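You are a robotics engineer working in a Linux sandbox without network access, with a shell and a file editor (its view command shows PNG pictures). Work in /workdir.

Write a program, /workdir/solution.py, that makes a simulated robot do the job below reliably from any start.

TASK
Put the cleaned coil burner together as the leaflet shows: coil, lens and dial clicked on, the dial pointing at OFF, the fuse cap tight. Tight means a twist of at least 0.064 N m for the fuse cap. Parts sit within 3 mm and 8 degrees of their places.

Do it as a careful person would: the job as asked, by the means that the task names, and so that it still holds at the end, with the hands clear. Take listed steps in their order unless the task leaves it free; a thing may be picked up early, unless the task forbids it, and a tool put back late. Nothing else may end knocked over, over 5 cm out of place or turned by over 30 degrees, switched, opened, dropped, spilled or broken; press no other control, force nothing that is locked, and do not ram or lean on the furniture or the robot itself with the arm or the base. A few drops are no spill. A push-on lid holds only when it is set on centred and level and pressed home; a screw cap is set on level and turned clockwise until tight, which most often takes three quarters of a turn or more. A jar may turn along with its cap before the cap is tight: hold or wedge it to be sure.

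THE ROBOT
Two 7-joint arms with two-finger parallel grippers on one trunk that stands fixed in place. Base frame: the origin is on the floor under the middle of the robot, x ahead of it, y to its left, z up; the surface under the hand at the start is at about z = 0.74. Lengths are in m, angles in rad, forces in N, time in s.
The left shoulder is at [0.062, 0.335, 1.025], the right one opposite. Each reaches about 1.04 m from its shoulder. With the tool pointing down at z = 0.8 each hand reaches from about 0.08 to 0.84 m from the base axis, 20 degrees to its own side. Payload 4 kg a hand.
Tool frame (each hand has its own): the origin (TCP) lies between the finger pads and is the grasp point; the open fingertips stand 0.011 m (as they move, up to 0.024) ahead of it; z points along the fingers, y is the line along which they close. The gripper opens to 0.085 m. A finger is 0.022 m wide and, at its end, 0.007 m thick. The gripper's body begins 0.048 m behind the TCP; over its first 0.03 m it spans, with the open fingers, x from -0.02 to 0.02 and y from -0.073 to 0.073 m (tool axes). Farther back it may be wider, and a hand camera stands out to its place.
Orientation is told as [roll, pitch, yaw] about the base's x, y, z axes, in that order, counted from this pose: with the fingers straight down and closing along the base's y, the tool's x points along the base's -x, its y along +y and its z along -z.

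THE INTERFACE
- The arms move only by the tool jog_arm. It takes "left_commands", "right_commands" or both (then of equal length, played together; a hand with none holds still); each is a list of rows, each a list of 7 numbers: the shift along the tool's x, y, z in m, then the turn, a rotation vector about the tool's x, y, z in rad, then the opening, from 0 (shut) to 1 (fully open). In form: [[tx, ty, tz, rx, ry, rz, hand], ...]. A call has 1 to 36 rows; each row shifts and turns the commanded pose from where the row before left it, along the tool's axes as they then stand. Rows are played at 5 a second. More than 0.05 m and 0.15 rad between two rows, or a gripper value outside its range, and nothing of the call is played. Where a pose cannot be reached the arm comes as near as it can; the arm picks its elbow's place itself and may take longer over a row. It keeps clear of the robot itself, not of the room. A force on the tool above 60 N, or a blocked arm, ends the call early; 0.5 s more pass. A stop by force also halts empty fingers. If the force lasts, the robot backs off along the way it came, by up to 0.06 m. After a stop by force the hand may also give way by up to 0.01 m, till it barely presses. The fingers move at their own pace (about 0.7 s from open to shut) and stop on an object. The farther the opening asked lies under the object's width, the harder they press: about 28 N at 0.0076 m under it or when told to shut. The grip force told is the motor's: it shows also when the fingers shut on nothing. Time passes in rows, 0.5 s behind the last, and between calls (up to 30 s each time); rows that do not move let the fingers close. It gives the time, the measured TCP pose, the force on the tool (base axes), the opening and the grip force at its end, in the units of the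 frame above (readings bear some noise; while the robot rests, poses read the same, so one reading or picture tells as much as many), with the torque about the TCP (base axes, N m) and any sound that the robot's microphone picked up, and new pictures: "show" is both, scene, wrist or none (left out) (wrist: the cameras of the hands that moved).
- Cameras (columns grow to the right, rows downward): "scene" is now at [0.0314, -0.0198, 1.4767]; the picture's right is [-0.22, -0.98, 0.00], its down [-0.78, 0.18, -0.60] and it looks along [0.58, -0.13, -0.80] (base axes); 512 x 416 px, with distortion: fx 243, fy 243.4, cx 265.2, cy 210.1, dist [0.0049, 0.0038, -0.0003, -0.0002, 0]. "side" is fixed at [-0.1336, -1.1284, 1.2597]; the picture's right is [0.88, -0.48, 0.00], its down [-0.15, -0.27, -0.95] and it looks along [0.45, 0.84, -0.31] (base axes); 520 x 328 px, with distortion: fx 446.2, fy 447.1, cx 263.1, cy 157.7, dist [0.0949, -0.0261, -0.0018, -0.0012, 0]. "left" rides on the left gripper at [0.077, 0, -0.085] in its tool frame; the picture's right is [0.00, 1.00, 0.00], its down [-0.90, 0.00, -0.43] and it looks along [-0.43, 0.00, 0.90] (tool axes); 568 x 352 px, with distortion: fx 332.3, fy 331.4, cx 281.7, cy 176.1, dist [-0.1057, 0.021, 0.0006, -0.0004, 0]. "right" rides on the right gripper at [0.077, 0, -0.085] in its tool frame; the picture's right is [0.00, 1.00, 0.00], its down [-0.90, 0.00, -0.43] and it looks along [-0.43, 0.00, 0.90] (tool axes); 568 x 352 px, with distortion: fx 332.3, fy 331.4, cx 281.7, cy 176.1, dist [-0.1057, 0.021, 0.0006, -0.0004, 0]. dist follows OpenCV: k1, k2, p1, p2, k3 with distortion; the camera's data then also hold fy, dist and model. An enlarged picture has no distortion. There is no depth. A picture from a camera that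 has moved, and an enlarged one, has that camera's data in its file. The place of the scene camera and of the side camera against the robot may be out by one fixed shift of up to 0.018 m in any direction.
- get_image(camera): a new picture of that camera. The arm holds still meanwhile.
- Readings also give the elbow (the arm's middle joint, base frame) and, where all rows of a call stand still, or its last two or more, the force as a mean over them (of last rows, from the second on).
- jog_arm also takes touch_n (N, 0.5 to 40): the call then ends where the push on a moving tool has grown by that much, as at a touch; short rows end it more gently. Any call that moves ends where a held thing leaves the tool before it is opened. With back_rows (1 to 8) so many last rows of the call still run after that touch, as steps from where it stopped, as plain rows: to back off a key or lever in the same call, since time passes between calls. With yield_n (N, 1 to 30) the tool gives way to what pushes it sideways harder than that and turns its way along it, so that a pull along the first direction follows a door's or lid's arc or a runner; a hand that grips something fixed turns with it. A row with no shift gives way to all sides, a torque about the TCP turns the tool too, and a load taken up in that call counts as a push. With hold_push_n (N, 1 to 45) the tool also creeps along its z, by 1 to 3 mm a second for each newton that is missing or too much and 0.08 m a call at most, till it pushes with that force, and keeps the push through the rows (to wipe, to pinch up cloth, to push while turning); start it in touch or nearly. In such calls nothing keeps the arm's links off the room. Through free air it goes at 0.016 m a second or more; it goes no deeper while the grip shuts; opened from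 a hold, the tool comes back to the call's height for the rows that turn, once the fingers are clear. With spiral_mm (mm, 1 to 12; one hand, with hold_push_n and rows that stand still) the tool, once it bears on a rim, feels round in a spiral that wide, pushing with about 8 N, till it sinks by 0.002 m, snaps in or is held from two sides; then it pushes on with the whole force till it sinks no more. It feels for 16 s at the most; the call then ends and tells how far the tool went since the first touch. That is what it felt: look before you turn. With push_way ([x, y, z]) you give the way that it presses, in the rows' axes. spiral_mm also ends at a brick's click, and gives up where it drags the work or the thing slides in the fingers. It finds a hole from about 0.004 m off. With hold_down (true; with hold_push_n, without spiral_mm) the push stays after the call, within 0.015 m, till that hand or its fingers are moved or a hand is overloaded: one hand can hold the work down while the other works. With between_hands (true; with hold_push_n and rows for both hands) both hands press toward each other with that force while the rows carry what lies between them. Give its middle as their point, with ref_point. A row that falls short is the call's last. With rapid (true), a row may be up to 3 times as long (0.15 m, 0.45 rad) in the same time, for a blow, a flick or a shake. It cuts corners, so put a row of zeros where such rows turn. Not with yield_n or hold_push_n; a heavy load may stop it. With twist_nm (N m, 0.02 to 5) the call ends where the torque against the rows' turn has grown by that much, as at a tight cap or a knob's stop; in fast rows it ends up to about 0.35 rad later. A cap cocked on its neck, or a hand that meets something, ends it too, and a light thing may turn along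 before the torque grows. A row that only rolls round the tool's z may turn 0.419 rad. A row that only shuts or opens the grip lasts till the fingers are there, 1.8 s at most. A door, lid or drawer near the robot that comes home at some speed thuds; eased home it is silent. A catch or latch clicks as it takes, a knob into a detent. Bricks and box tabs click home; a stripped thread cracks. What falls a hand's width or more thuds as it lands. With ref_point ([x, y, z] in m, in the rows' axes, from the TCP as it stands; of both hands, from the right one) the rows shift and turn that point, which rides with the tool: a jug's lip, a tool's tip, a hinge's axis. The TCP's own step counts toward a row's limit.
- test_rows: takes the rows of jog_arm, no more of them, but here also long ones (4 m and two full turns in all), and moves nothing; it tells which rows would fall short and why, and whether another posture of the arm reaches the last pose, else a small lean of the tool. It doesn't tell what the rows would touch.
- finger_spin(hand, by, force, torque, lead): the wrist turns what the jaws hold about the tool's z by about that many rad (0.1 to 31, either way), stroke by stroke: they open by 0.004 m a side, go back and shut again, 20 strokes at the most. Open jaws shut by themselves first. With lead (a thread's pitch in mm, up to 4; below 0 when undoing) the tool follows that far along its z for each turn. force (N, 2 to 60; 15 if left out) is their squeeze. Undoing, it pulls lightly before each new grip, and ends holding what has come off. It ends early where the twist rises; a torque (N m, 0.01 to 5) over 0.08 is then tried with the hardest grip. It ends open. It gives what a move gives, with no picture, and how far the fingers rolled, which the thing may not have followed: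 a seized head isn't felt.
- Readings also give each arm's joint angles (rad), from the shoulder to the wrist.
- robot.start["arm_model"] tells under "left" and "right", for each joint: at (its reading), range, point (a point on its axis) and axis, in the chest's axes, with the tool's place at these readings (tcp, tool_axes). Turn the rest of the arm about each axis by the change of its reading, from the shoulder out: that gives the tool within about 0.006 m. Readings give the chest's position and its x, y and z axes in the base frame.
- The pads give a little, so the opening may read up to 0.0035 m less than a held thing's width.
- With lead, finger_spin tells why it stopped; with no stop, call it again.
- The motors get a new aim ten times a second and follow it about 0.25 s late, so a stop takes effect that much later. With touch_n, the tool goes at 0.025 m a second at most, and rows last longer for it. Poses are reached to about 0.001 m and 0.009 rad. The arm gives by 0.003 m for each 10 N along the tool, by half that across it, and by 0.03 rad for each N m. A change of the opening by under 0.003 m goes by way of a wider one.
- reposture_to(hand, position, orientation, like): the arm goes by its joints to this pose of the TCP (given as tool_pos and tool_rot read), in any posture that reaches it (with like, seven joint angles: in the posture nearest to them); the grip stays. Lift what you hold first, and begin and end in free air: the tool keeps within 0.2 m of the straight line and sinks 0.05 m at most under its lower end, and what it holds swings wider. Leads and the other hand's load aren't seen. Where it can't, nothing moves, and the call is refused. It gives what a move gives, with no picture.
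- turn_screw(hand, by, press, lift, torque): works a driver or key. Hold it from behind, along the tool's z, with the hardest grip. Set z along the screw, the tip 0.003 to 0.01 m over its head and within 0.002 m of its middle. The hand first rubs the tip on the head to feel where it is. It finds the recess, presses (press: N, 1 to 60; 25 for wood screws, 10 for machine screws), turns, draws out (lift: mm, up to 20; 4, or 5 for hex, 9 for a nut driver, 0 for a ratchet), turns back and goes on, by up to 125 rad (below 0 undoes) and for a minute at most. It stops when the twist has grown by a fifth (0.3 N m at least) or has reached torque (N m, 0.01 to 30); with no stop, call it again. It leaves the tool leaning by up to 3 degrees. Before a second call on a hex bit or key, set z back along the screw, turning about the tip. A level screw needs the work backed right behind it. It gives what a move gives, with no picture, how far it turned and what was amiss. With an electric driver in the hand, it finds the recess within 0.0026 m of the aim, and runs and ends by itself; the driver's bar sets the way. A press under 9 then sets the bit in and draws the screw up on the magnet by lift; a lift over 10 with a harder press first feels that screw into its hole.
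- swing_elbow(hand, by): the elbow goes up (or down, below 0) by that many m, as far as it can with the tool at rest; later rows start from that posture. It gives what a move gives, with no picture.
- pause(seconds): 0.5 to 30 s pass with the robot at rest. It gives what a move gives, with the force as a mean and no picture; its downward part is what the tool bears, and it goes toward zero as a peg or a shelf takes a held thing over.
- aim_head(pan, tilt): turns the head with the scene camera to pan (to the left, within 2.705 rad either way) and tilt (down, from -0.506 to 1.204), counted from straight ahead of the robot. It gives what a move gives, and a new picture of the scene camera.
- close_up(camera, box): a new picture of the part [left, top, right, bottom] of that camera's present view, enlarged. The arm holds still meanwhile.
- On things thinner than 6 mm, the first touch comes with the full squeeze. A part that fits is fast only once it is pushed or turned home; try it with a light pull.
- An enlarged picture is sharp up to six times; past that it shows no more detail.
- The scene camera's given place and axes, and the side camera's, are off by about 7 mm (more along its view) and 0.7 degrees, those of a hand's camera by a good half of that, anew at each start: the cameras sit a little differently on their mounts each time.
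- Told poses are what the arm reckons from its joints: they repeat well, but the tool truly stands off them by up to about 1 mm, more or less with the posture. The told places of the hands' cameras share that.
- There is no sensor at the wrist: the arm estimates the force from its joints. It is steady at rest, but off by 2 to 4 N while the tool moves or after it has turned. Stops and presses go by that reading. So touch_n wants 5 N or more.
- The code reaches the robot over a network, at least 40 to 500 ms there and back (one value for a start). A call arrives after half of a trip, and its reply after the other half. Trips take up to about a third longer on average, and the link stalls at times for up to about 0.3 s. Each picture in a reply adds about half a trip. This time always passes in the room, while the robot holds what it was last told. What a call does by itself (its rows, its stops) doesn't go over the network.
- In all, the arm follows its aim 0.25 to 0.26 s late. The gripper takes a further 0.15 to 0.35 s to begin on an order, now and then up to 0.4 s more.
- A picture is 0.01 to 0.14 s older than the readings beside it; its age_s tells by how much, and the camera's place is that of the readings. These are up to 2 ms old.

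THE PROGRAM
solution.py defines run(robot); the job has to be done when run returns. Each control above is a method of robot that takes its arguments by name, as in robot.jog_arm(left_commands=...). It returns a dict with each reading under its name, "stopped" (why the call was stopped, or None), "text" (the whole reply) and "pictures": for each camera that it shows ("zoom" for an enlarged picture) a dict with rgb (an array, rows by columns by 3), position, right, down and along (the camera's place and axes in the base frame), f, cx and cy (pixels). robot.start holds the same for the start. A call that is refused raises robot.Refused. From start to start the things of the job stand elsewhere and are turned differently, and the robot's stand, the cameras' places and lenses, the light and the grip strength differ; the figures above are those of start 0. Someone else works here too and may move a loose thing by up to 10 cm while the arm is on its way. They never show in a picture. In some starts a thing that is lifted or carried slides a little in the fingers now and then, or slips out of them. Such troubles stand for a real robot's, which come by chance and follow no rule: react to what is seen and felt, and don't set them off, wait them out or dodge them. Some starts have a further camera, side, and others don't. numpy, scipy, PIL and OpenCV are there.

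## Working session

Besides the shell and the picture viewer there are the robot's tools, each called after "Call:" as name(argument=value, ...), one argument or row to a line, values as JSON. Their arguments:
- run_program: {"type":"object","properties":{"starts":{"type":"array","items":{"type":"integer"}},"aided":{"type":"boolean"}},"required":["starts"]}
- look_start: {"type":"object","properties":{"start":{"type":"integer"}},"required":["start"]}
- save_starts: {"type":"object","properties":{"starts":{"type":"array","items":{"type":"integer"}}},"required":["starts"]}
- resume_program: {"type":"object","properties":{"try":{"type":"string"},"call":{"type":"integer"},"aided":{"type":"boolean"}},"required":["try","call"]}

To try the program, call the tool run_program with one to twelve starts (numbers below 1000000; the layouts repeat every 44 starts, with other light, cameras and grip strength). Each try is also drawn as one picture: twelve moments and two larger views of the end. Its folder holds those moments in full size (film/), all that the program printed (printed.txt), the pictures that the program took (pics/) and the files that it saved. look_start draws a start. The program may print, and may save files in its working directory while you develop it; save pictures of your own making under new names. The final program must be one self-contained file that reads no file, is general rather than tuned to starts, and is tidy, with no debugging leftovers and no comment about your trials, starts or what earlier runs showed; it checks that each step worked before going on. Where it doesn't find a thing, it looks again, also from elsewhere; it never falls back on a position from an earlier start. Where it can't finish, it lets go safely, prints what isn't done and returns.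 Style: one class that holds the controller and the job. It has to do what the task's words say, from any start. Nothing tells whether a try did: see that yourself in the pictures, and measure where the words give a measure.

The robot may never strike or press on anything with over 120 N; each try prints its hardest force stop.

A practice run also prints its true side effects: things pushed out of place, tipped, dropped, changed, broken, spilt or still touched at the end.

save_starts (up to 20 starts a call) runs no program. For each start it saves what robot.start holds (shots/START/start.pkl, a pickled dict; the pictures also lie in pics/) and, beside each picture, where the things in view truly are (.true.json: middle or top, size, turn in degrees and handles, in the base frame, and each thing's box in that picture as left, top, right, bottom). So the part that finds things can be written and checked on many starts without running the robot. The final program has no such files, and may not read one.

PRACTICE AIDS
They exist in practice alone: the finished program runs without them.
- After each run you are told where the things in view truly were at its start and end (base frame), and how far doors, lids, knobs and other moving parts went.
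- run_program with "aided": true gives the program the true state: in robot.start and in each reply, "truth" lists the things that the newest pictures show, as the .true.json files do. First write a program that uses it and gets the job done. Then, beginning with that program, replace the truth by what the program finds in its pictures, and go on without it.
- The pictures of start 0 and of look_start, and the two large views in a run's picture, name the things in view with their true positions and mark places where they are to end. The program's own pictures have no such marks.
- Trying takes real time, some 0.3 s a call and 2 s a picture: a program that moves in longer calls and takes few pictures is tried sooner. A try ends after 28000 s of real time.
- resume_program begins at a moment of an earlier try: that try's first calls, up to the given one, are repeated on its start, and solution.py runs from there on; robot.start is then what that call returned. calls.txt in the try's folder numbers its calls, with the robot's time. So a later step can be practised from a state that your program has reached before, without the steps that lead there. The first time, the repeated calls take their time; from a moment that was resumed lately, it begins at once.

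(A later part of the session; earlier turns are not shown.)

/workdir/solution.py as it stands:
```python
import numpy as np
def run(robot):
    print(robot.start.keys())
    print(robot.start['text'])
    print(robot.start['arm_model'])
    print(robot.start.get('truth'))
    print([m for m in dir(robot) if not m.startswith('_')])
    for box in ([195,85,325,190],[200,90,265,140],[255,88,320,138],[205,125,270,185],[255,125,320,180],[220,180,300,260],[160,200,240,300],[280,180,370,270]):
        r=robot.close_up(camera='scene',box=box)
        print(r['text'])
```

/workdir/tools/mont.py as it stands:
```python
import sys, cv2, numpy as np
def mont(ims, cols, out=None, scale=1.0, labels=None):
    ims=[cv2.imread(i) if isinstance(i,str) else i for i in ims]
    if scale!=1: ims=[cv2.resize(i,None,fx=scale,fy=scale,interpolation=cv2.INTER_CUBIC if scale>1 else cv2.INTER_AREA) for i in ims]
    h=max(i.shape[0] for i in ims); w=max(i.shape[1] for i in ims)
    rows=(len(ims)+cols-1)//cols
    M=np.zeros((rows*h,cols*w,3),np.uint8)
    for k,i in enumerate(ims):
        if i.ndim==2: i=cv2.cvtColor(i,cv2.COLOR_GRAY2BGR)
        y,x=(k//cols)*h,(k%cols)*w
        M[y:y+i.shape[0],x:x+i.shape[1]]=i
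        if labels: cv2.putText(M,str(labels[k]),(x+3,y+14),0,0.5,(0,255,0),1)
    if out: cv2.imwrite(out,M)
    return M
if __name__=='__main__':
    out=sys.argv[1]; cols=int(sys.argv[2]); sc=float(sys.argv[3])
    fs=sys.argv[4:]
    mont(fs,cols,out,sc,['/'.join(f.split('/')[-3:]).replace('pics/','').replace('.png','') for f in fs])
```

View /workdir/v/a.png

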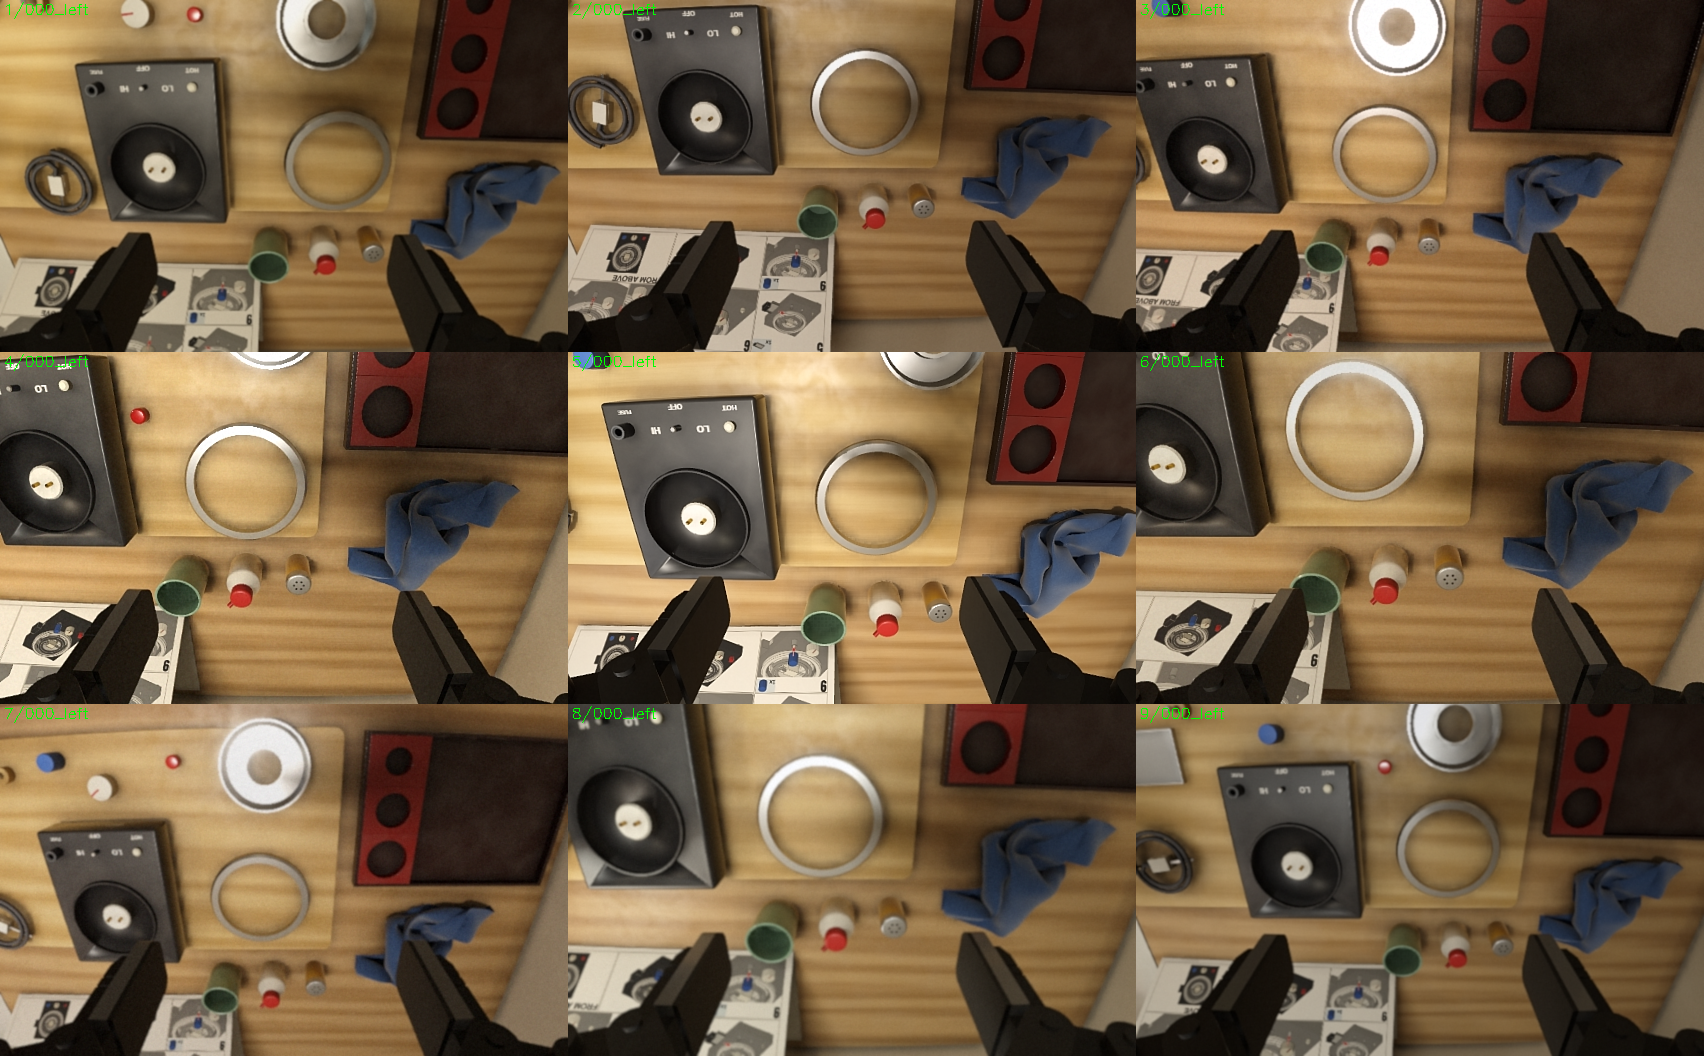

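```bash
cd /workdir; mkdir -p dev; cat > dev/base.py <<'EOF'
import numpy as np, cv2, pickle, time, os
from scipy.spatial.transform import Rotation as Ro
np.set_printoptions(precision=4,suppress=True,linewidth=200)
R0=np.diag([-1.,1,-1])
def rv(v): return Ro.from_rotvec(v).as_matrix()
def down(yaw=0,pitch=0,roll=0): return rv([0,0,yaw])@rv([0,pitch,0])@rv([roll,0,0])@R0
CAM=np.array([.077,0,-.0845]); ALONG=np.array([-.43,0,.9028])
class D:
    def __init__(s,robot):
        s.robot=robot; s.last=robot.start; s.log=[]; s.n=0; s.T={}
        s.grip={h:min(1,s.last[h+'_opening']/.085) if s.last[h+'_grasp_force']<3 else 0 for h in ('left','right')}
        s.note(s.last,'start',{})
    def note(s,r,name,kw):
        for t in r.get('truth') or []: s.T[t['name']]=t
        e={k:v for k,v in r.items() if k!='pictures'}
        e['pictures']={c:{k:v for k,v in p.items() if k!='rgb'} for c,p in (r.get('pictures') or {}).items()}
        e['call']=name; e['kw']=kw; e['n']=s.n
        if 'left_tool_pos' in r: s.last=r
        else:
            for k in s.last:
                if k.startswith(('left_','right_')): e[k]=s.last[k]
        s.log.append(e)
    def save(s): pickle.dump(s.log,open('log.pkl','wb'))
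    def call(s,name,**kw):
        r=getattr(s.robot,name)(**kw); s.n+=1; s.note(r,name,kw); return r
    def pose(s,h): return np.array(s.last[h+'_tool_pos']),Ro.from_euler('xyz',s.last[h+'_tool_rot']).as_matrix()@R0
    def rows(s,p,R,p1,R1,g,step,turn):
        w=Ro.from_matrix(R.T@R1).as_rotvec(); d=p1-p
        n=max(1,int(np.ceil(max(np.linalg.norm(d)/step,np.linalg.norm(w)/turn))))
        return [[*map(float,(R@rv(w*k/n)).T@d/n),*map(float,w/n),float(g)] for k in range(n)]
    def say(s,h,tag=''):
        r=s.last
        extra=[l for l in r['text'].split('\n') if not l.startswith(('left_','right_','chest','head','clock'))]
        print(s.n,tag,'t',r['clock'],h,r[h+'_tool_pos'],r[h+'_tool_rot'],'F',r[h+'_wrist_force'],'M',r[h+'_ft_torque'],'o',r[h+'_opening'],r[h+'_grasp_force'],r['stopped'],extra)
    def move(s,h,p1=None,R1=None,g=None,step=.04,turn=.14,still=0,tag='',**kw):
        p,R=s.pose(h)
        p1=p if p1 is None else np.array(p1,float); R1=R if R1 is None else R1
        if g is not None: s.grip[h]=g
        rows=s.rows(p,R,p1,R1,s.grip[h],step,turn)+[[0]*6+[s.grip[h]]]*still
        for i in range(0,len(rows),36):
            r=s.call('jog_arm',**{h+'_commands':rows[i:i+36]},**kw)
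            if r['stopped']: break
        p,R=s.pose(h)
        s.say(h,f"{tag} err {np.round((p-p1)*1000,1)} {np.round(Ro.from_matrix(R@R1.T).as_rotvec()*1000)}")
        return r
    def jog(s,h,rows,tag='',**kw):
        r=s.call('jog_arm',**{h+'_commands':[[float(x) for x in q] for q in rows]},**kw); s.grip[h]=rows[-1][6]; s.say(h,tag); return r
    def hand(s,h,g,tag='grip'): return s.jog(h,[[0]*6+[g]],tag)
    def look(s,h,target,dist,R,**kw):
        return s.move(h,np.array(target)-R@(CAM+ALONG*dist),R,**kw)
    def zoom(s,h,target,size):
        p,R=s.pose(h); q=R.T@(np.array(target)-p)-CAM
        z=q@ALONG; u=281.7+332*q[1]/z; v=176+332*(q@np.array([-.9028,0,-.43]))/z
        hh=min(176,max(29.4,332*size/z/2)); hw=hh*568/352
        u=np.clip(u,hw,568-hw); v=np.clip(v,hh,352-hh)
        return s.call('close_up',camera=h,box=[float(u-hw),float(v-hh),float(u+hw),float(v+hh)])
    def pic(s,h): return s.call('get_image',camera=h)
    def c(s,n): return np.array(s.T[n]['centre'])
def run(robot):
    d=D(robot)
    try: job(d)
    finally: d.save()
EOF
cat > dev/e1.py <<'EOF'
def job(d):
    t0=time.time()
    print(os.getcwd(),os.listdir('.'),os.cpu_count(),os.path.exists('/workdir/dev'))
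    B=d.c('coil burner')
    d.move('left',[.35,.35,1.05],down())
    h='right'
    top=B+[0,0,.015]
    d.look(h,top,.30,down(0,.445)); d.pic(h); d.zoom(h,top,.23); print(d.last['right_joint angles'])
    for yaw in (0,-1.0,1.0,1.57):
        d.look(h,top,.27,down(yaw)); d.pic(h); print(d.last['right_joint angles'])
        d.zoom(h,top+[-.07,0,0],.03); d.zoom(h,top+[-.07,-.055,0],.03); d.zoom(h,top+[-.07,.055,0],.03); d.zoom(h,top+[.03,0,0],.03)
    d.look(h,B+[.03,-.08,-.02],.28,down(1.57,-.6)); d.pic(h); d.zoom(h,B+[.03,-.08,-.02],.08); print(d.last['right_joint angles'])
    for n,sz in (('heating coil',.13),('crumb tray',.16),('fuse cap',.05),('heat dial',.05),('lamp lens',.05)):
        d.look(h,d.c(n),.27,down(0)); d.zoom(h,d.c(n),sz)
    f=B+[-.171,-.135,-.018]
    d.look(h,f,.22,down(0,-.4)); d.zoom(h,f,.05)
    print(time.time()-t0)
EOF
cat dev/base.py dev/e1.py > solution.py
```

```text
(no output)
```

Call:
run_program(
  starts=[9],
  aided=true,
)

```text
start 9: the program ran to its end; ended at 32 s after 43 calls; force stops 0; side effects: none; picture: runs/003_start9/film.png
truly, at the start (base frame, m): drip bowl middle [0.356, 0.204, 0.759], turned -90.0 degrees; trim ring middle [0.521, 0.204, 0.755], turned -90.0 degrees; fuse middle [0.331, -0.131, 0.766], turned -90.0 degrees; crumb tray middle [0.387, -0.216, 0.762], turned -90.0 degrees; heating coil middle [0.534, -0.218, 0.76], turned -83.0 degrees; heat dial middle [0.301, 0.031, 0.76], turned -117.0 degrees; lamp lens middle [0.407, 0.12, 0.757], turned -93.0 degrees; fuse cap middle [0.365, -0.016, 0.763], turned -167.0 degrees; sesame tin middle [0.556, -0.36, 0.759], turned -82.0 degrees; coil burner middle [0.502, 0.004, 0.784], turned -90.0 degrees; starch packet middle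 [0.471, -0.403, 0.758], turned -85.0 degrees; bamboo board middle [0.451, 0.004, 0.752], turned -90.0 degrees; mirin flask middle [0.391, -0.405, 0.756], turned -94.0 degrees; ginger tin middle [0.561, -0.44, 0.76], turned -102.0 degrees; burner leaflet middle [0.824, -0.087, 0.873], turned -91.0 degrees; tamari flask middle [0.316, -0.405, 0.756], turned -87.0 degrees
truly, at the end (base frame, m): drip bowl middle [0.356, 0.204, 0.759], turned -90.0 degrees; trim ring middle [0.521, 0.204, 0.755], turned -90.0 degrees; fuse middle [0.331, -0.131, 0.766], turned -90.0 degrees; crumb tray middle [0.387, -0.216, 0.762], turned -90.0 degrees; heating coil middle [0.534, -0.218, 0.76], turned -83.0 degrees; heat dial middle [0.301, 0.031, 0.76], turned -117.0 degrees; lamp lens middle [0.407, 0.12, 0.757], turned -93.0 degrees; fuse cap middle [0.365, -0.016, 0.763], turned -167.0 degrees; bamboo board middle [0.451, 0.004, 0.752], turned -90.0 degrees; coil burner middle [0.502, 0.004, 0.784], turned -90.0 degrees; tamari flask middle [0.316, -0.405, 0.756], turned -87.0 degrees; mirin flask middle [0.391, -0.405, 0.756], turned -94.0 degrees; dinner tray middle [0.394, 0.484, 0.749], turned -90.0 degrees; starch packet middle [0.471, -0.403, 0.758], turned -85.0 degrees; sesame tin middle [0.556, -0.36, 0.759], turned -82.0 degrees; blue napkin middle [0.594, 0.454, 0.761], its own corners [[0.541, 0.568, 0.741], [0.585, 0.464, 0.741], [0.635, 0.358, 0.741], [0.639, 0.51, 0.742]], 21% lying open
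.3] [6. 2. 3.] t 15.7 right [0.4816, -0.0293, 0.9596] [0.005, -0.004, 1.003] F [0.8, -1.9, -1.3] M [0.33, 0.25, 0.18] o 0.0852 0.1 None ["right joints allow a turn about the tool's z of: [6.283, -0.349]"]
[0.115, 0.756, -0.97, 1.351, 0.614, 1.346, 3.06]
23  err [-7.5  1.6  0.1] [  -0.   -2. -172.] t 18.3 right [0.4945, -0.0335, 0.9584] [-0.002, 0.0, 1.398] F [-0.4, 0.7, -1.4] M [-0.05, 0.1, 0.18] o 0.0852 0.1 None ['right hand out of reach, approached as far as the arm can: row 4 (row 4: joint 6, 7 at its end (1 is at the shoulder); short by 0.003 m and 0.052 rad)', "right joints allow a turn about the tool's z of: [6.283, 0.0]"]
[0.087, 1.36, -2.012, 1.319, 1.461, 2.046, 3.06]
29  err [-33.2 145.7  67.3] [-511.   51. -155.] t 19.9 right [0.4987, -0.0611, 0.9457] [0.009, -0.087, 1.408] F [-0.5, -1.2, -1.7] M [0.2, 0.04, 0.06] o 0.0852 0.0 None ['right hand out of reach, approached as far as the arm can: row 1 (row 1: joint 6, 7 at its end (1 is at the shoulder); short by 0.008 m and 0.035 rad)', "right joints allow a turn about the tool's z of: [6.283, 0.0]"]
[-0.01, 1.45, -2.128, 1.449, 1.504, 2.047, 3.058]
32  err [-0.4 -0.3 -0.8] [ 2.  2. -0.] t 23.1 right [0.4945, -0.2183, 0.9185] [0.002, 0.002, 0.0] F [-0.4, -0.8, 0.9] M [0.08, -0.04, 0.06] o 0.0852 0.0 None ["right joints allow a turn about the tool's z of: [6.283, -1.222]"]
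34  err [ 0.1 -0.5  0.5] [-3. -5. -0.] t 24.6 right [0.348, -0.2165, 0.9218] [-0.003, -0.005, 0.0] F [0.4, -1.5, 2.2] M [0.39, 0.05, 0.04] o 0.0852 0.0 None ["right joints allow a turn about the tool's z of: [5.76, -1.745]"]
36  err [-0.3  0.4  0.3] [-4.  3. -2.] t 26.6 right [0.3256, -0.0156, 0.9226] [-0.004, 0.003, -0.002] F [-0.3, 0.0, 1.2] M [-0.03, -0.07, 0.14] o 0.0852 0.1 None ["right joints allow a turn about the tool's z of: [6.109, -1.92]"]
38  err [-0.8  0.   1. ] [-0. -2. -2.] t 27.8 right [0.2611, 0.031, 0.9203] [0.0, -0.002, -0.002] F [0.7, 0.6, 1.8] M [0.05, -0.03, 0.06] o 0.0852 0.0 None ["right joints allow a turn about the tool's z of: [5.76, -2.094]"]
40  err [ 0.4  0.1 -0.8] [1. 6. 9.] t 29.5 right [0.3683, 0.1201, 0.9155] [0.001, 0.006, 0.009] F [1.3, -1.9, 1.4] M [0.31, 0.18, 0.07] o 0.0852 0.1 None ["right joints allow a turn about the tool's z of: [5.934, -1.571]"]
42  err [-0.8  0.1 -0.6] [ 9. -5.  1.] t 31.7 right [0.2696, -0.1309, 0.8637] [0.01, -0.405, -0.003] F [0.5, -0.9, 1.1] M [0.19, 0.43, 0.28] o 0.0852 0.0 None ["right joints allow a turn about the tool's z of: [3.84, -2.793]"]
45.61589503288269
```

```bash
cd /workdir; ls runs/ runs/003*/ runs/003*/pics | grep -v json | tr '\n' ' '; cat runs/003*/printed.txt
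```

```text
runs/: 002_start0 003_start9  runs/003_start9/: calls.txt film film.png log.pkl pics printed.txt solution.py  runs/003_start9/pics: 000_left.png 000_right.png 000_scene.png 000_side.png 004_right.png 005_zoom.png 007_right.png 008_zoom.png 009_zoom.png 010_zoom.png 011_zoom.png 014_right.png 015_zoom.png 016_zoom.png 017_zoom.png 018_zoom.png 020_right.png 021_zoom.png 022_zoom.png 023_zoom.png 025_zoom.png 027_right.png 028_zoom.png 029_zoom.png 030_zoom.png 031_zoom.png 033_right.png 034_zoom.png 037_zoom.png 039_zoom.png 041_zoom.png 043_zoom.png 046_zoom.png 048_zoom.png /workdir/runs/003_start9 ['.link', 'solution.py', 'printed.txt', 'pics'] 2 True
1  err [-0.6  0.7 -0.4] [-2. -2. -0.] t 3.9 left [0.3494, 0.3507, 1.0496] [-0.002, -0.002, 0.0] F [2.3, 0.2, 2.0] M [0.04, 0.16, -0.18] o 0.0852 0.0 None ["left joints allow a turn about the tool's z of: [1.222, -6.283]"]
2  err [ -0.4 -11.9   5.6] [  9. -42.  -9.] t 6.2 right [0.5349, -0.0079, 0.9952] [0.01, 0.403, -0.005] F [-0.5, 0.1, 0.2] M [0.04, -0.02, 0.03] o 0.0852 0.1 None ['right hand out of reach, approached as far as the arm can: row 6 (row 6: joint 6 at its end (1 is at the shoulder); short by 0.013 m and 0.052 rad)', "right joints allow a turn about the tool's z of: [5.585, -0.524]"]
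[0.417, 1.077, -0.449, 0.363, 0.141, 2.056, 2.477]
5  err [-0.4  0.1 -0.3] [ 5. -4.  0.] t 8.2 right [0.4625, 0.0041, 0.958] [0.005, -0.004, 0.0] F [-0.4, 1.1, 1.1] M [-0.02, -0.05, 0.21] o 0.0852 0.0 None ["right joints allow a turn about the tool's z of: [6.283, -1.396]"]
[0.361, 0.646, -0.586, 1.347, 0.358, 1.248, 2.176]
11  err [ 0.2  0.2 -1.3] [-4.  1. -2.] t 11.2 right [0.4811, 0.0371, 0.957] [-0.003, -0.003, -1.002] F [-0.3, -1.4, 1.7] M [0.32, -0.11, 0.03] o 0.0852 0.1 None ["right joints allow a turn about the tool's z of: [5.061, -2.094]"]
[0.546, 0.689, -0.333, 1.19, 0.22, 1.3, 1.272]
17  err [ 0.7 -0.4  1.3] [6. 2. 3.] t 15.7 right [0.4816, -0.0293, 0.9596] [0.005, -0.004, 1.003] F [0.8, -1.9, -1.3] M [0.33, 0.25, 0.18] o 0.0852 0.1 None ["right joints allow a turn about the tool's z of: [6.283, -0.349]"]
[0.115, 0.756, -0.97, 1.351, 0.614, 1.346, 3.06]
23  err [-7.5  1.6  0.1] [  -0.   -2. -172.] t 18.3 right [0.4945, -0.0335, 0.9584] [-0.002, 0.0, 1.398] F [-0.4, 0.7, -1.4] M [-0.05, 0.1, 0.18] o 0.0852 0.1 None ['right hand out of reach, approached as far as the arm can: row 4 (row 4: joint 6, 7 at its end (1 is at the shoulder); short by 0.003 m and 0.052 rad)', "right joints allow a turn about the tool's z of: [6.283, 0.0]"]
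[0.087, 1.36, -2.012, 1.319, 1.461, 2.046, 3.06]
29  err [-33.2 145.7  67.3] [-511.   51. -155.] t 19.9 right [0.4987, -0.0611, 0.9457] [0.009, -0.087, 1.408] F [-0.5, -1.2, -1.7] M [0.2, 0.04, 0.06] o 0.0852 0.0 None ['right hand out of reach, approached as far as the arm can: row 1 (row 1: joint 6, 7 at its end (1 is at the shoulder); short by 0.008 m and 0.035 rad)', "right joints allow a turn about the tool's z of: [6.283, 0.0]"]
[-0.01, 1.45, -2.128, 1.449, 1.504, 2.047, 3.058]
32  err [-0.4 -0.3 -0.8] [ 2.  2. -0.] t 23.1 right [0.4945, -0.2183, 0.9185] [0.002, 0.002, 0.0] F [-0.4, -0.8, 0.9] M [0.08, -0.04, 0.06] o 0.0852 0.0 None ["right joints allow a turn about the tool's z of: [6.283, -1.222]"]
34  err [ 0.1 -0.5  0.5] [-3. -5. -0.] t 24.6 right [0.348, -0.2165, 0.9218] [-0.003, -0.005, 0.0] F [0.4, -1.5, 2.2] M [0.39, 0.05, 0.04] o 0.0852 0.0 None ["right joints allow a turn about the tool's z of: [5.76, -1.745]"]
36  err [-0.3  0.4  0.3] [-4.  3. -2.] t 26.6 right [0.3256, -0.0156, 0.9226] [-0.004, 0.003, -0.002] F [-0.3, 0.0, 1.2] M [-0.03, -0.07, 0.14] o 0.0852 0.1 None ["right joints allow a turn about the tool's z of: [6.109, -1.92]"]
38  err [-0.8  0.   1. ] [-0. -2. -2.] t 27.8 right [0.2611, 0.031, 0.9203] [0.0, -0.002, -0.002] F [0.7, 0.6, 1.8] M [0.05, -0.03, 0.06] o 0.0852 0.0 None ["right joints allow a turn about the tool's z of: [5.76, -2.094]"]
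40  err [ 0.4  0.1 -0.8] [1. 6. 9.] t 29.5 right [0.3683, 0.1201, 0.9155] [0.001, 0.006, 0.009] F [1.3, -1.9, 1.4] M [0.31, 0.18, 0.07] o 0.0852 0.1 None ["right joints allow a turn about the tool's z of: [5.934, -1.571]"]
42  err [-0.8  0.1 -0.6] [ 9. -5.  1.] t 31.7 right [0.2696, -0.1309, 0.8637] [0.01, -0.405, -0.003] F [0.5, -0.9, 1.1] M [0.19, 0.43, 0.28] o 0.0852 0.0 None ["right joints allow a turn about the tool's z of: [3.84, -2.793]"]
45.61589503288269
```

```bash
cd /workdir; head -20 runs/003*/calls.txt; P=runs/003_start9/pics; python3 tools/mont.py v/a.png 3 1 $P/00[5789]*.png $P/01[0-8]*.png $P/021*.png;  python3 tools/mont.py v/b.png 3 1 $P/03[79]*.png $P/04*.png; cat $P/008_zoom.json
```

```text
1 3.9 s jog_arm
2 6.2 s jog_arm
3 6.3 s get_image
4 6.5 s close_up
5 8.2 s jog_arm
6 8.3 s get_image
7 8.5 s close_up
8 8.6 s close_up
9 8.8 s close_up
10 9.0 s close_up
11 11.2 s jog_arm
12 11.3 s get_image
13 11.5 s close_up
14 11.7 s close_up
15 11.8 s close_up
16 12.0 s close_up
17 15.7 s jog_arm
18 15.8 s get_image
19 15.9 s close_up
20 16.1 s close_up
{"position": [0.3839, 0.0035, 1.0428], "right": [-0.0018, 1.0, 0.0053], "down": [0.9023, -0.0006, 0.4313], "along": [0.4313, 0.0056, -0.9022], "f": 1922.1, "cx": 290.9, "cy": 691.0, "age_s": 0.032}
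```

View /workdir/v/a.png

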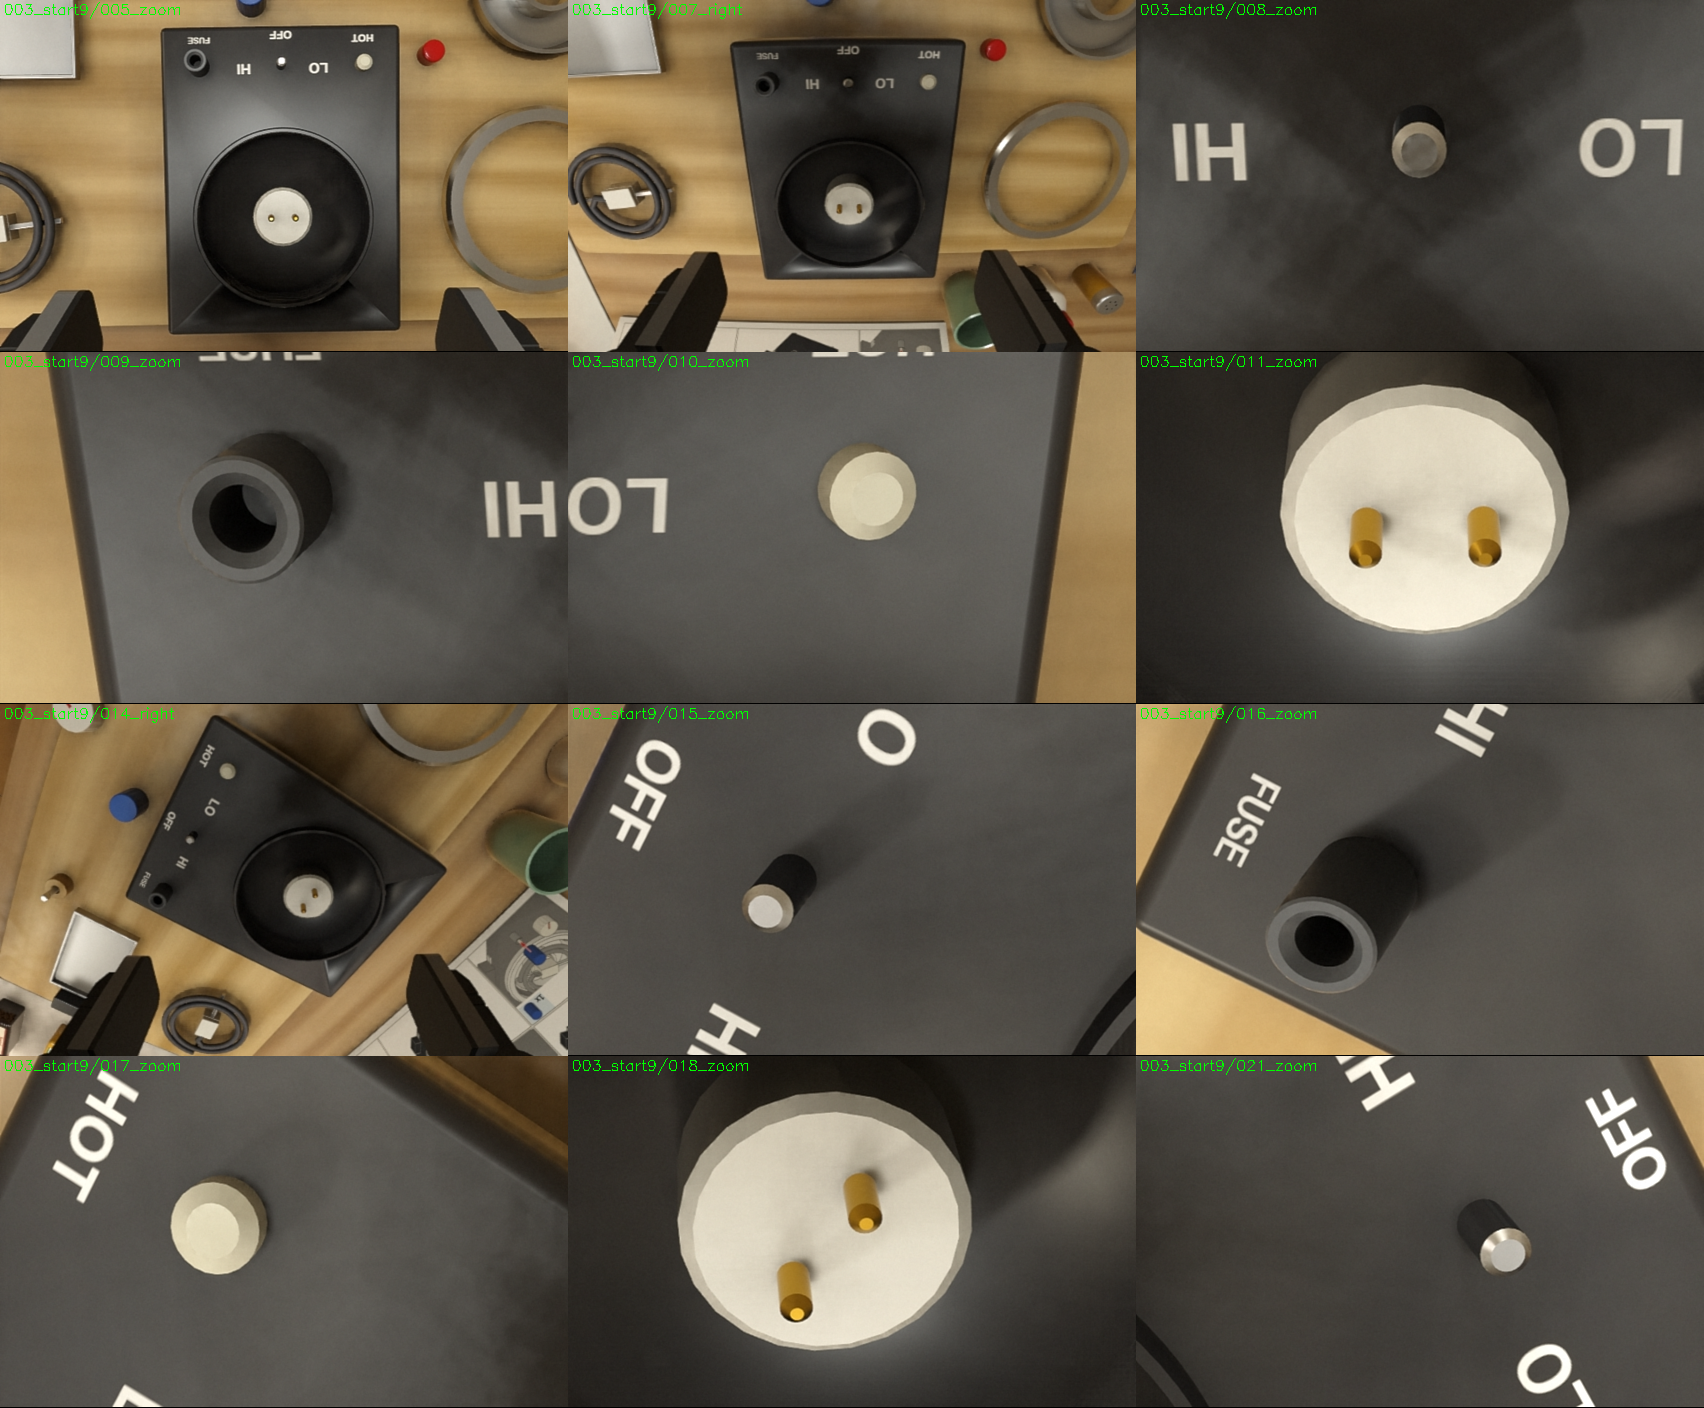

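View /workdir/v/b.png

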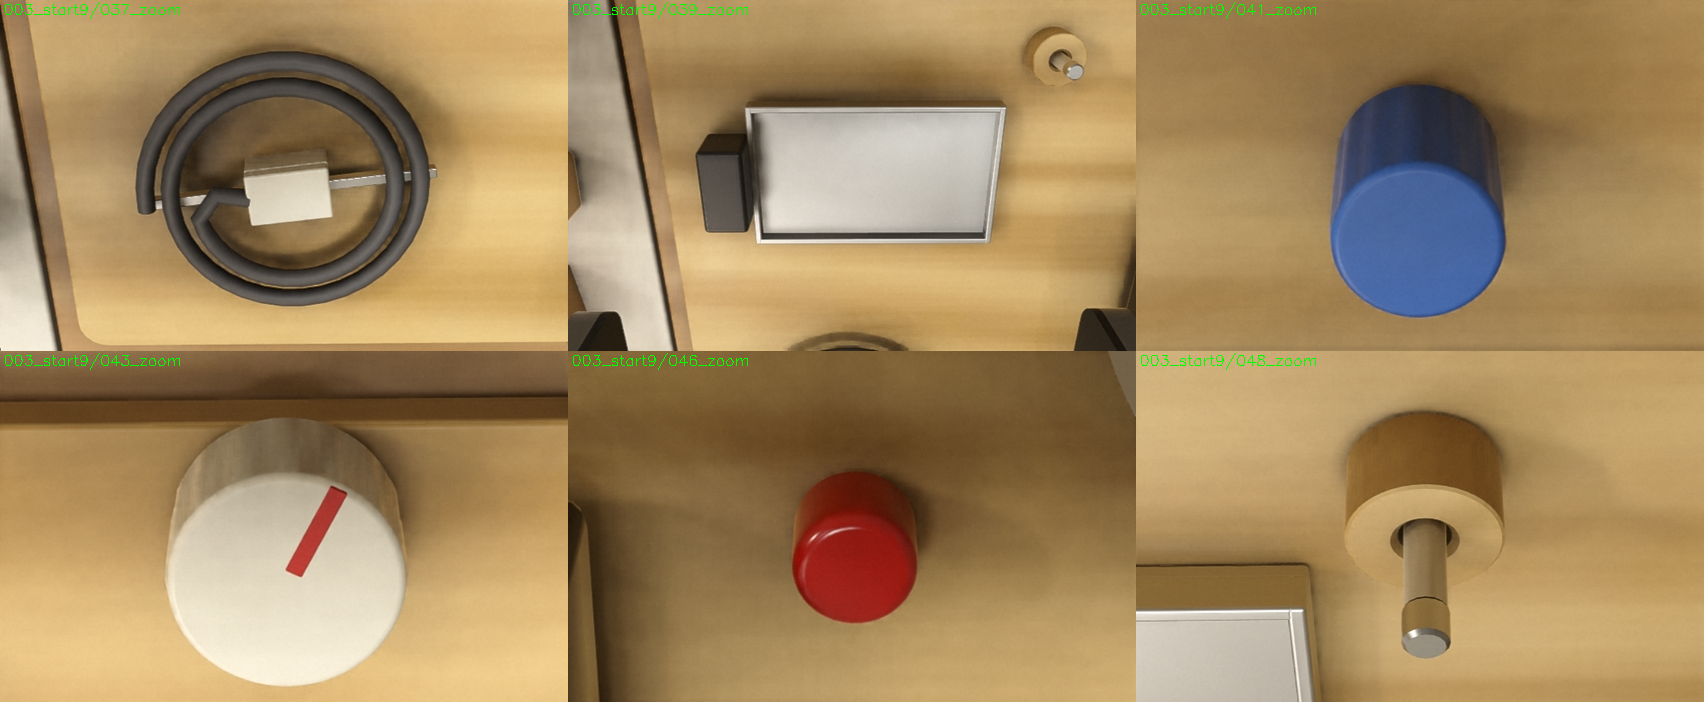

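```bash
cd /workdir; cat > tools/lg.py <<'EOF'
import pickle,numpy as np,glob,json,cv2
from scipy.spatial.transform import Rotation as Ro
np.set_printoptions(precision=4,suppress=True,linewidth=200)
R0=np.diag([-1.,1,-1])
def rv(v): return Ro.from_rotvec(v).as_matrix()
def load(run):
    d=glob.glob(f'/workdir/runs/{run}*')[0]
    log=pickle.load(open(d+'/log.pkl','rb'))
    files=sorted(glob.glob(d+'/pics/*.json')); J=[(f,json.load(open(f))) for f in files]
    V=[]
    for e in log:
        for c,p in e['pictures'].items():
            for k,(f,j) in enumerate(J):
                if f.endswith(c+'.json') and np.allclose(j['position'],p['position']) and j['cx']==p['cx'] and j['cy']==p['cy'] and j['age_s']==p['age_s']:
                    h=e['kw'].get('camera',c); v=dict(p,file=f[:-4]+'png',cam=h,n=e['n'],e=e,id=int(f.split('/')[-1].split('_')[0]))
                    v['Rc']=np.array([p['right'],p['down'],p['along']]).T
                    if h in('left','right'):
                        v['p']=np.array(e[h+'_tool_pos']); v['R']=Ro.from_euler('xyz',e[h+'_tool_rot']).as_matrix()@R0
                    V.append(v); J.pop(k); break
    return log,V
EOF
cd tools; python3 -c "
from lg import *
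log,V=load('003')
for v in V:
    if 'p' in v and v['cam']=='right' and v['id'] in (0,4,5,7,8,9,14,15,20,27,37,39,41,43,46,48): print(v['n'],v['id'],v['R'].T@(v['position']-v['p']),v['R'].T@v['along'],v['R'].T@v['right'],v['position'])
print(log[3].keys(), log[3]['text']); print(log[5]['text'],log[5].keys())
"; cd ..; P=runs/003_start9/pics; python3 tools/mont.py v/a.png 3 1 $P/027*.png $P/033*.png $P/034*.png
```

```text
0 0 [ 0.0783  0.0004 -0.0846] [-0.43   -0.0004  0.9028] [0.0016 1.     0.0012] [ 0.4281 -0.1972  1.1315]
3 4 [ 0.0781  0.0005 -0.0839] [-0.4286 -0.0004  0.9034] [0.0011 1.     0.0009] [ 0.496 -0.008  1.103]
4 5 [ 0.0781  0.0006 -0.0837] [-0.4284 -0.0005  0.9035] [0.0013 1.     0.0011] [ 0.4959 -0.0079  1.1028]
6 7 [ 0.0785 -0.0001 -0.0849] [-0.4286  0.0007  0.9035] [0.0022 1.     0.0003] [0.3837 0.0036 1.0426]
7 8 [ 0.0783 -0.0002 -0.0851] [-0.4277  0.0011  0.9039] [ 0.0018  1.     -0.0003] [0.3839 0.0035 1.0428]
8 9 [ 0.0778 -0.0001 -0.085 ] [-0.4266  0.0011  0.9044] [ 0.0015  1.     -0.0004] [0.3844 0.0036 1.0427]
12 14 [ 0.078  -0.0012 -0.085 ] [-0.4303  0.      0.9026] [0.0019 1.     0.0008] [0.4382 0.1025 1.0418]
13 15 [ 0.0779 -0.0013 -0.0849] [-0.4303  0.0007  0.9026] [0.003  1.     0.0006] [0.4381 0.1024 1.0417]
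18 20 [ 0.0774  0.0016 -0.0844] [-0.4278  0.0006  0.9038] [ 0.0003  1.     -0.0005] [ 0.4388 -0.0942  1.0437]
24 27 [ 0.0766  0.0017 -0.0846] [-0.429   0.0005  0.9033] [0.0012 1.     0.    ] [ 0.4795 -0.1086  1.043 ]
33 37 [ 0.0784  0.0002 -0.0847] [-0.4295 -0.0009  0.903 ] [0.0017 1.     0.0018] [ 0.4163 -0.2183  1.0034]
35 39 [ 0.0782  0.0002 -0.0847] [-0.4277  0.0003  0.904 ] [0.0027 1.     0.001 ] [ 0.2694 -0.216   1.0061]
37 41 [ 0.0785  0.     -0.0845] [-0.4301  0.0039  0.9027] [ 0.0034  1.     -0.0027] [ 0.2474 -0.0151  1.0073]
39 43 [ 0.0783 -0.0001 -0.0848] [-0.428   0.001   0.9039] [0.0026 1.     0.0002] [0.1826 0.0311 1.0049]
41 46 [ 0.0783  0.0001 -0.0844] [-0.4317  0.0006  0.9021] [ 0.0005  1.     -0.0005] [0.2905 0.1194 1.0004]
43 48 [ 0.0779  0.0002 -0.0847] [-0.4284 -0.0016  0.9036] [0.0022 1.     0.0029] [ 0.1646 -0.1312  0.9108]
dict_keys(['stopped', 'text', 'taken', 'truth', 'pictures', 'call', 'kw', 'n', 'left_tool_pos', 'left_tool_rot', 'left_wrist_force', 'left_ft_torque', 'left_opening', 'left_grasp_force', 'left_joint angles', 'left_elbow', 'right_tool_pos', 'right_tool_rot', 'right_wrist_force', 'right_ft_torque', 'right_opening', 'right_grasp_force', 'right_joint angles', 'right_elbow']) taken
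clock: 8.2
left_tool_pos: [0.3497, 0.3502, 1.0497]
left_tool_rot: [-0.002, 0.0, 0.0]
left_wrist_force: [0.8, 1.5, -1.2]
left_ft_torque: [-0.36, 0.13, -0.21]
left_opening: 0.0852
left_grasp_force: 0.1
left_joint angles: [-1.26, 0.632, -1.901, 1.852, 0.592, 1.531, 2.402]
left_elbow: [0.121, 0.5658, 1.3679]
right_tool_pos: [0.4625, 0.0041, 0.958]
right_tool_rot: [0.005, -0.004, 0.0]
right_wrist_force: [-0.4, 1.1, 1.1]
right_ft_torque: [-0.02, -0.05, 0.21]
right_opening: 0.0852
right_grasp_force: 0.0
right_joint angles: [0.361, 0.646, -0.586, 1.347, 0.358, 1.248, 2.176]
right_elbow: [0.2961, -0.247, 1.363]
right joints allow a turn about the tool's z of: [6.283, -1.396]
chest position: [0.0001, -0.0, 1.0248]
chest axes: [[1.0, 0.0, 0.0], [0.0, 1.0, 0.0], [0.0, 0.0, 1.0]]
head pan, tilt: [-0.105, 1.042] dict_keys(['stopped', 'text', 'clock', 'left_tool_pos', 'left_tool_rot', 'left_wrist_force', 'left_ft_torque', 'left_opening', 'left_grasp_force', 'left_joint angles', 'left_elbow', 'right_tool_pos', 'right_tool_rot', 'right_wrist_force', 'right_ft_torque', 'right_opening', 'right_grasp_force', 'right_joint angles', 'right_elbow', "right joints allow a turn about the tool's z of", 'chest position', 'chest axes', 'head pan, tilt', 'truth', 'pictures', 'call', 'kw', 'n'])
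```

View /workdir/v/a.png

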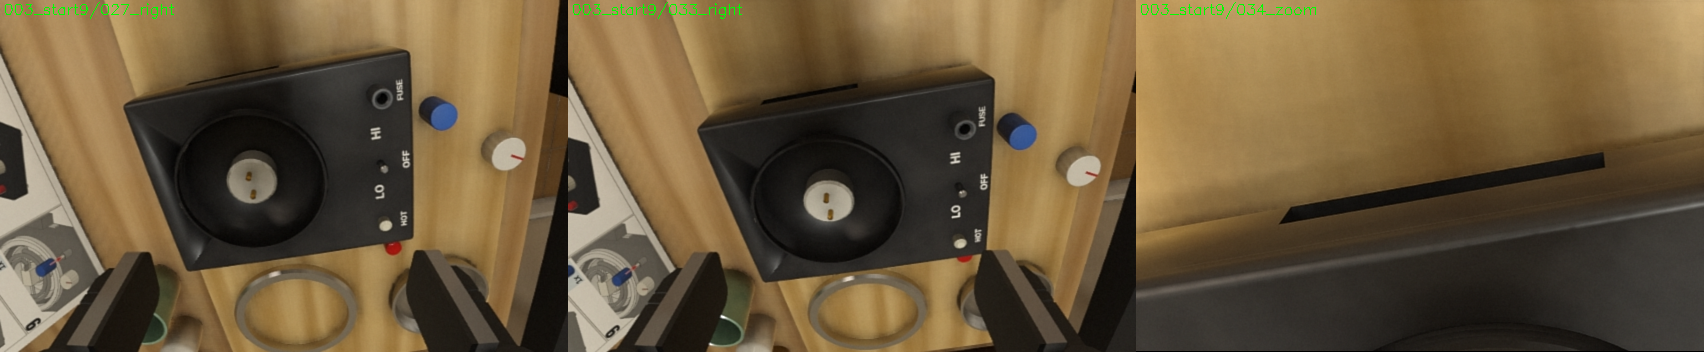

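```bash
cd /workdir; cat >> dev/base.py <<'EOF'
def repost(d,h,p,yaw,pitch=0):
    sg=1 if h=='right' else -1
    R=down(yaw,pitch); w=np.array(p)-R[:,2]*.31
    phi=np.arctan2(w[1]+sg*.335,w[0]-.062)
    q7=(np.pi+sg*(yaw-phi)+np.pi)%(2*np.pi)-np.pi
    try:
        d.call('reposture_to',hand=h,position=[float(x) for x in p],orientation=[float(x) for x in Ro.from_matrix(R@R0).as_euler('xyz')],like=[float(sg*phi),.5,0,1.4,0,1.3,float(q7)])
        d.say(h,'repost'); print(d.last[h+'_joint angles'])
    except d.robot.Refused as e: print('refused',e)
EOF
cat > dev/e2.py <<'EOF'
def job(d):
    B=d.c('coil burner')
    h='right'
    repost(d,'left',[.40,.33,1.02],1.57)
    repost(d,'right',[.45,-.30,1.02],1.57)
    s=B+[.025,-.08,-.025]
    d.look(h,s,.28,down(1.57,-.6)); d.call('pause',seconds=1); d.say(h); d.pic(h); d.zoom(h,s,.07); print(d.last['right_joint angles'])
    d.look(h,s,.26,down(2.0,-.6)); d.call('pause',seconds=1); d.say(h); d.pic(h); d.zoom(h,s,.07); print(d.last['right_joint angles'])
    d.move(h,[.45,-.25,.95],down(1.57))
    for k in range(3): d.call('pause',seconds=.5); d.say(h,'pause')
    for k in range(2): d.jog(h,[[0,0,0,0,0,0,1]],'zero')
    for k in range(5): d.jog(h,[[0.0003,0,0,0,0,0,1]],'x+.3')
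    for k in range(5): d.jog(h,[[0,0.0003,0,0,0,0,1]],'y+.3')
    d.move(h,[.40,-.3,1.0],down(1.57))
    for k in range(4): d.move(h,[.40,-.3,1.0],down(1.57),tag='again')
    h='left'
    for n,sz in (('drip bowl',.12),('trim ring',.16)):
        for pitch in (.3,-.6):
            d.look(h,d.c(n),.27,down(3.14*1.5 if 0 else 1.57,pitch),still=3); d.zoom(h,d.c(n),sz); d.zoom(h,d.c(n)+[sz*.43,0,0],.04)
    d.move(h,[.45,.2,.95],down(1.57))
    for g in (1,.5,.2,0):
        d.hand(h,g); d.call('close_up',camera=h,box=[100,127,468,352])
    d.hand(h,1)
EOF
cat dev/base.py dev/e2.py > solution.py
```

```text
(no output)
```

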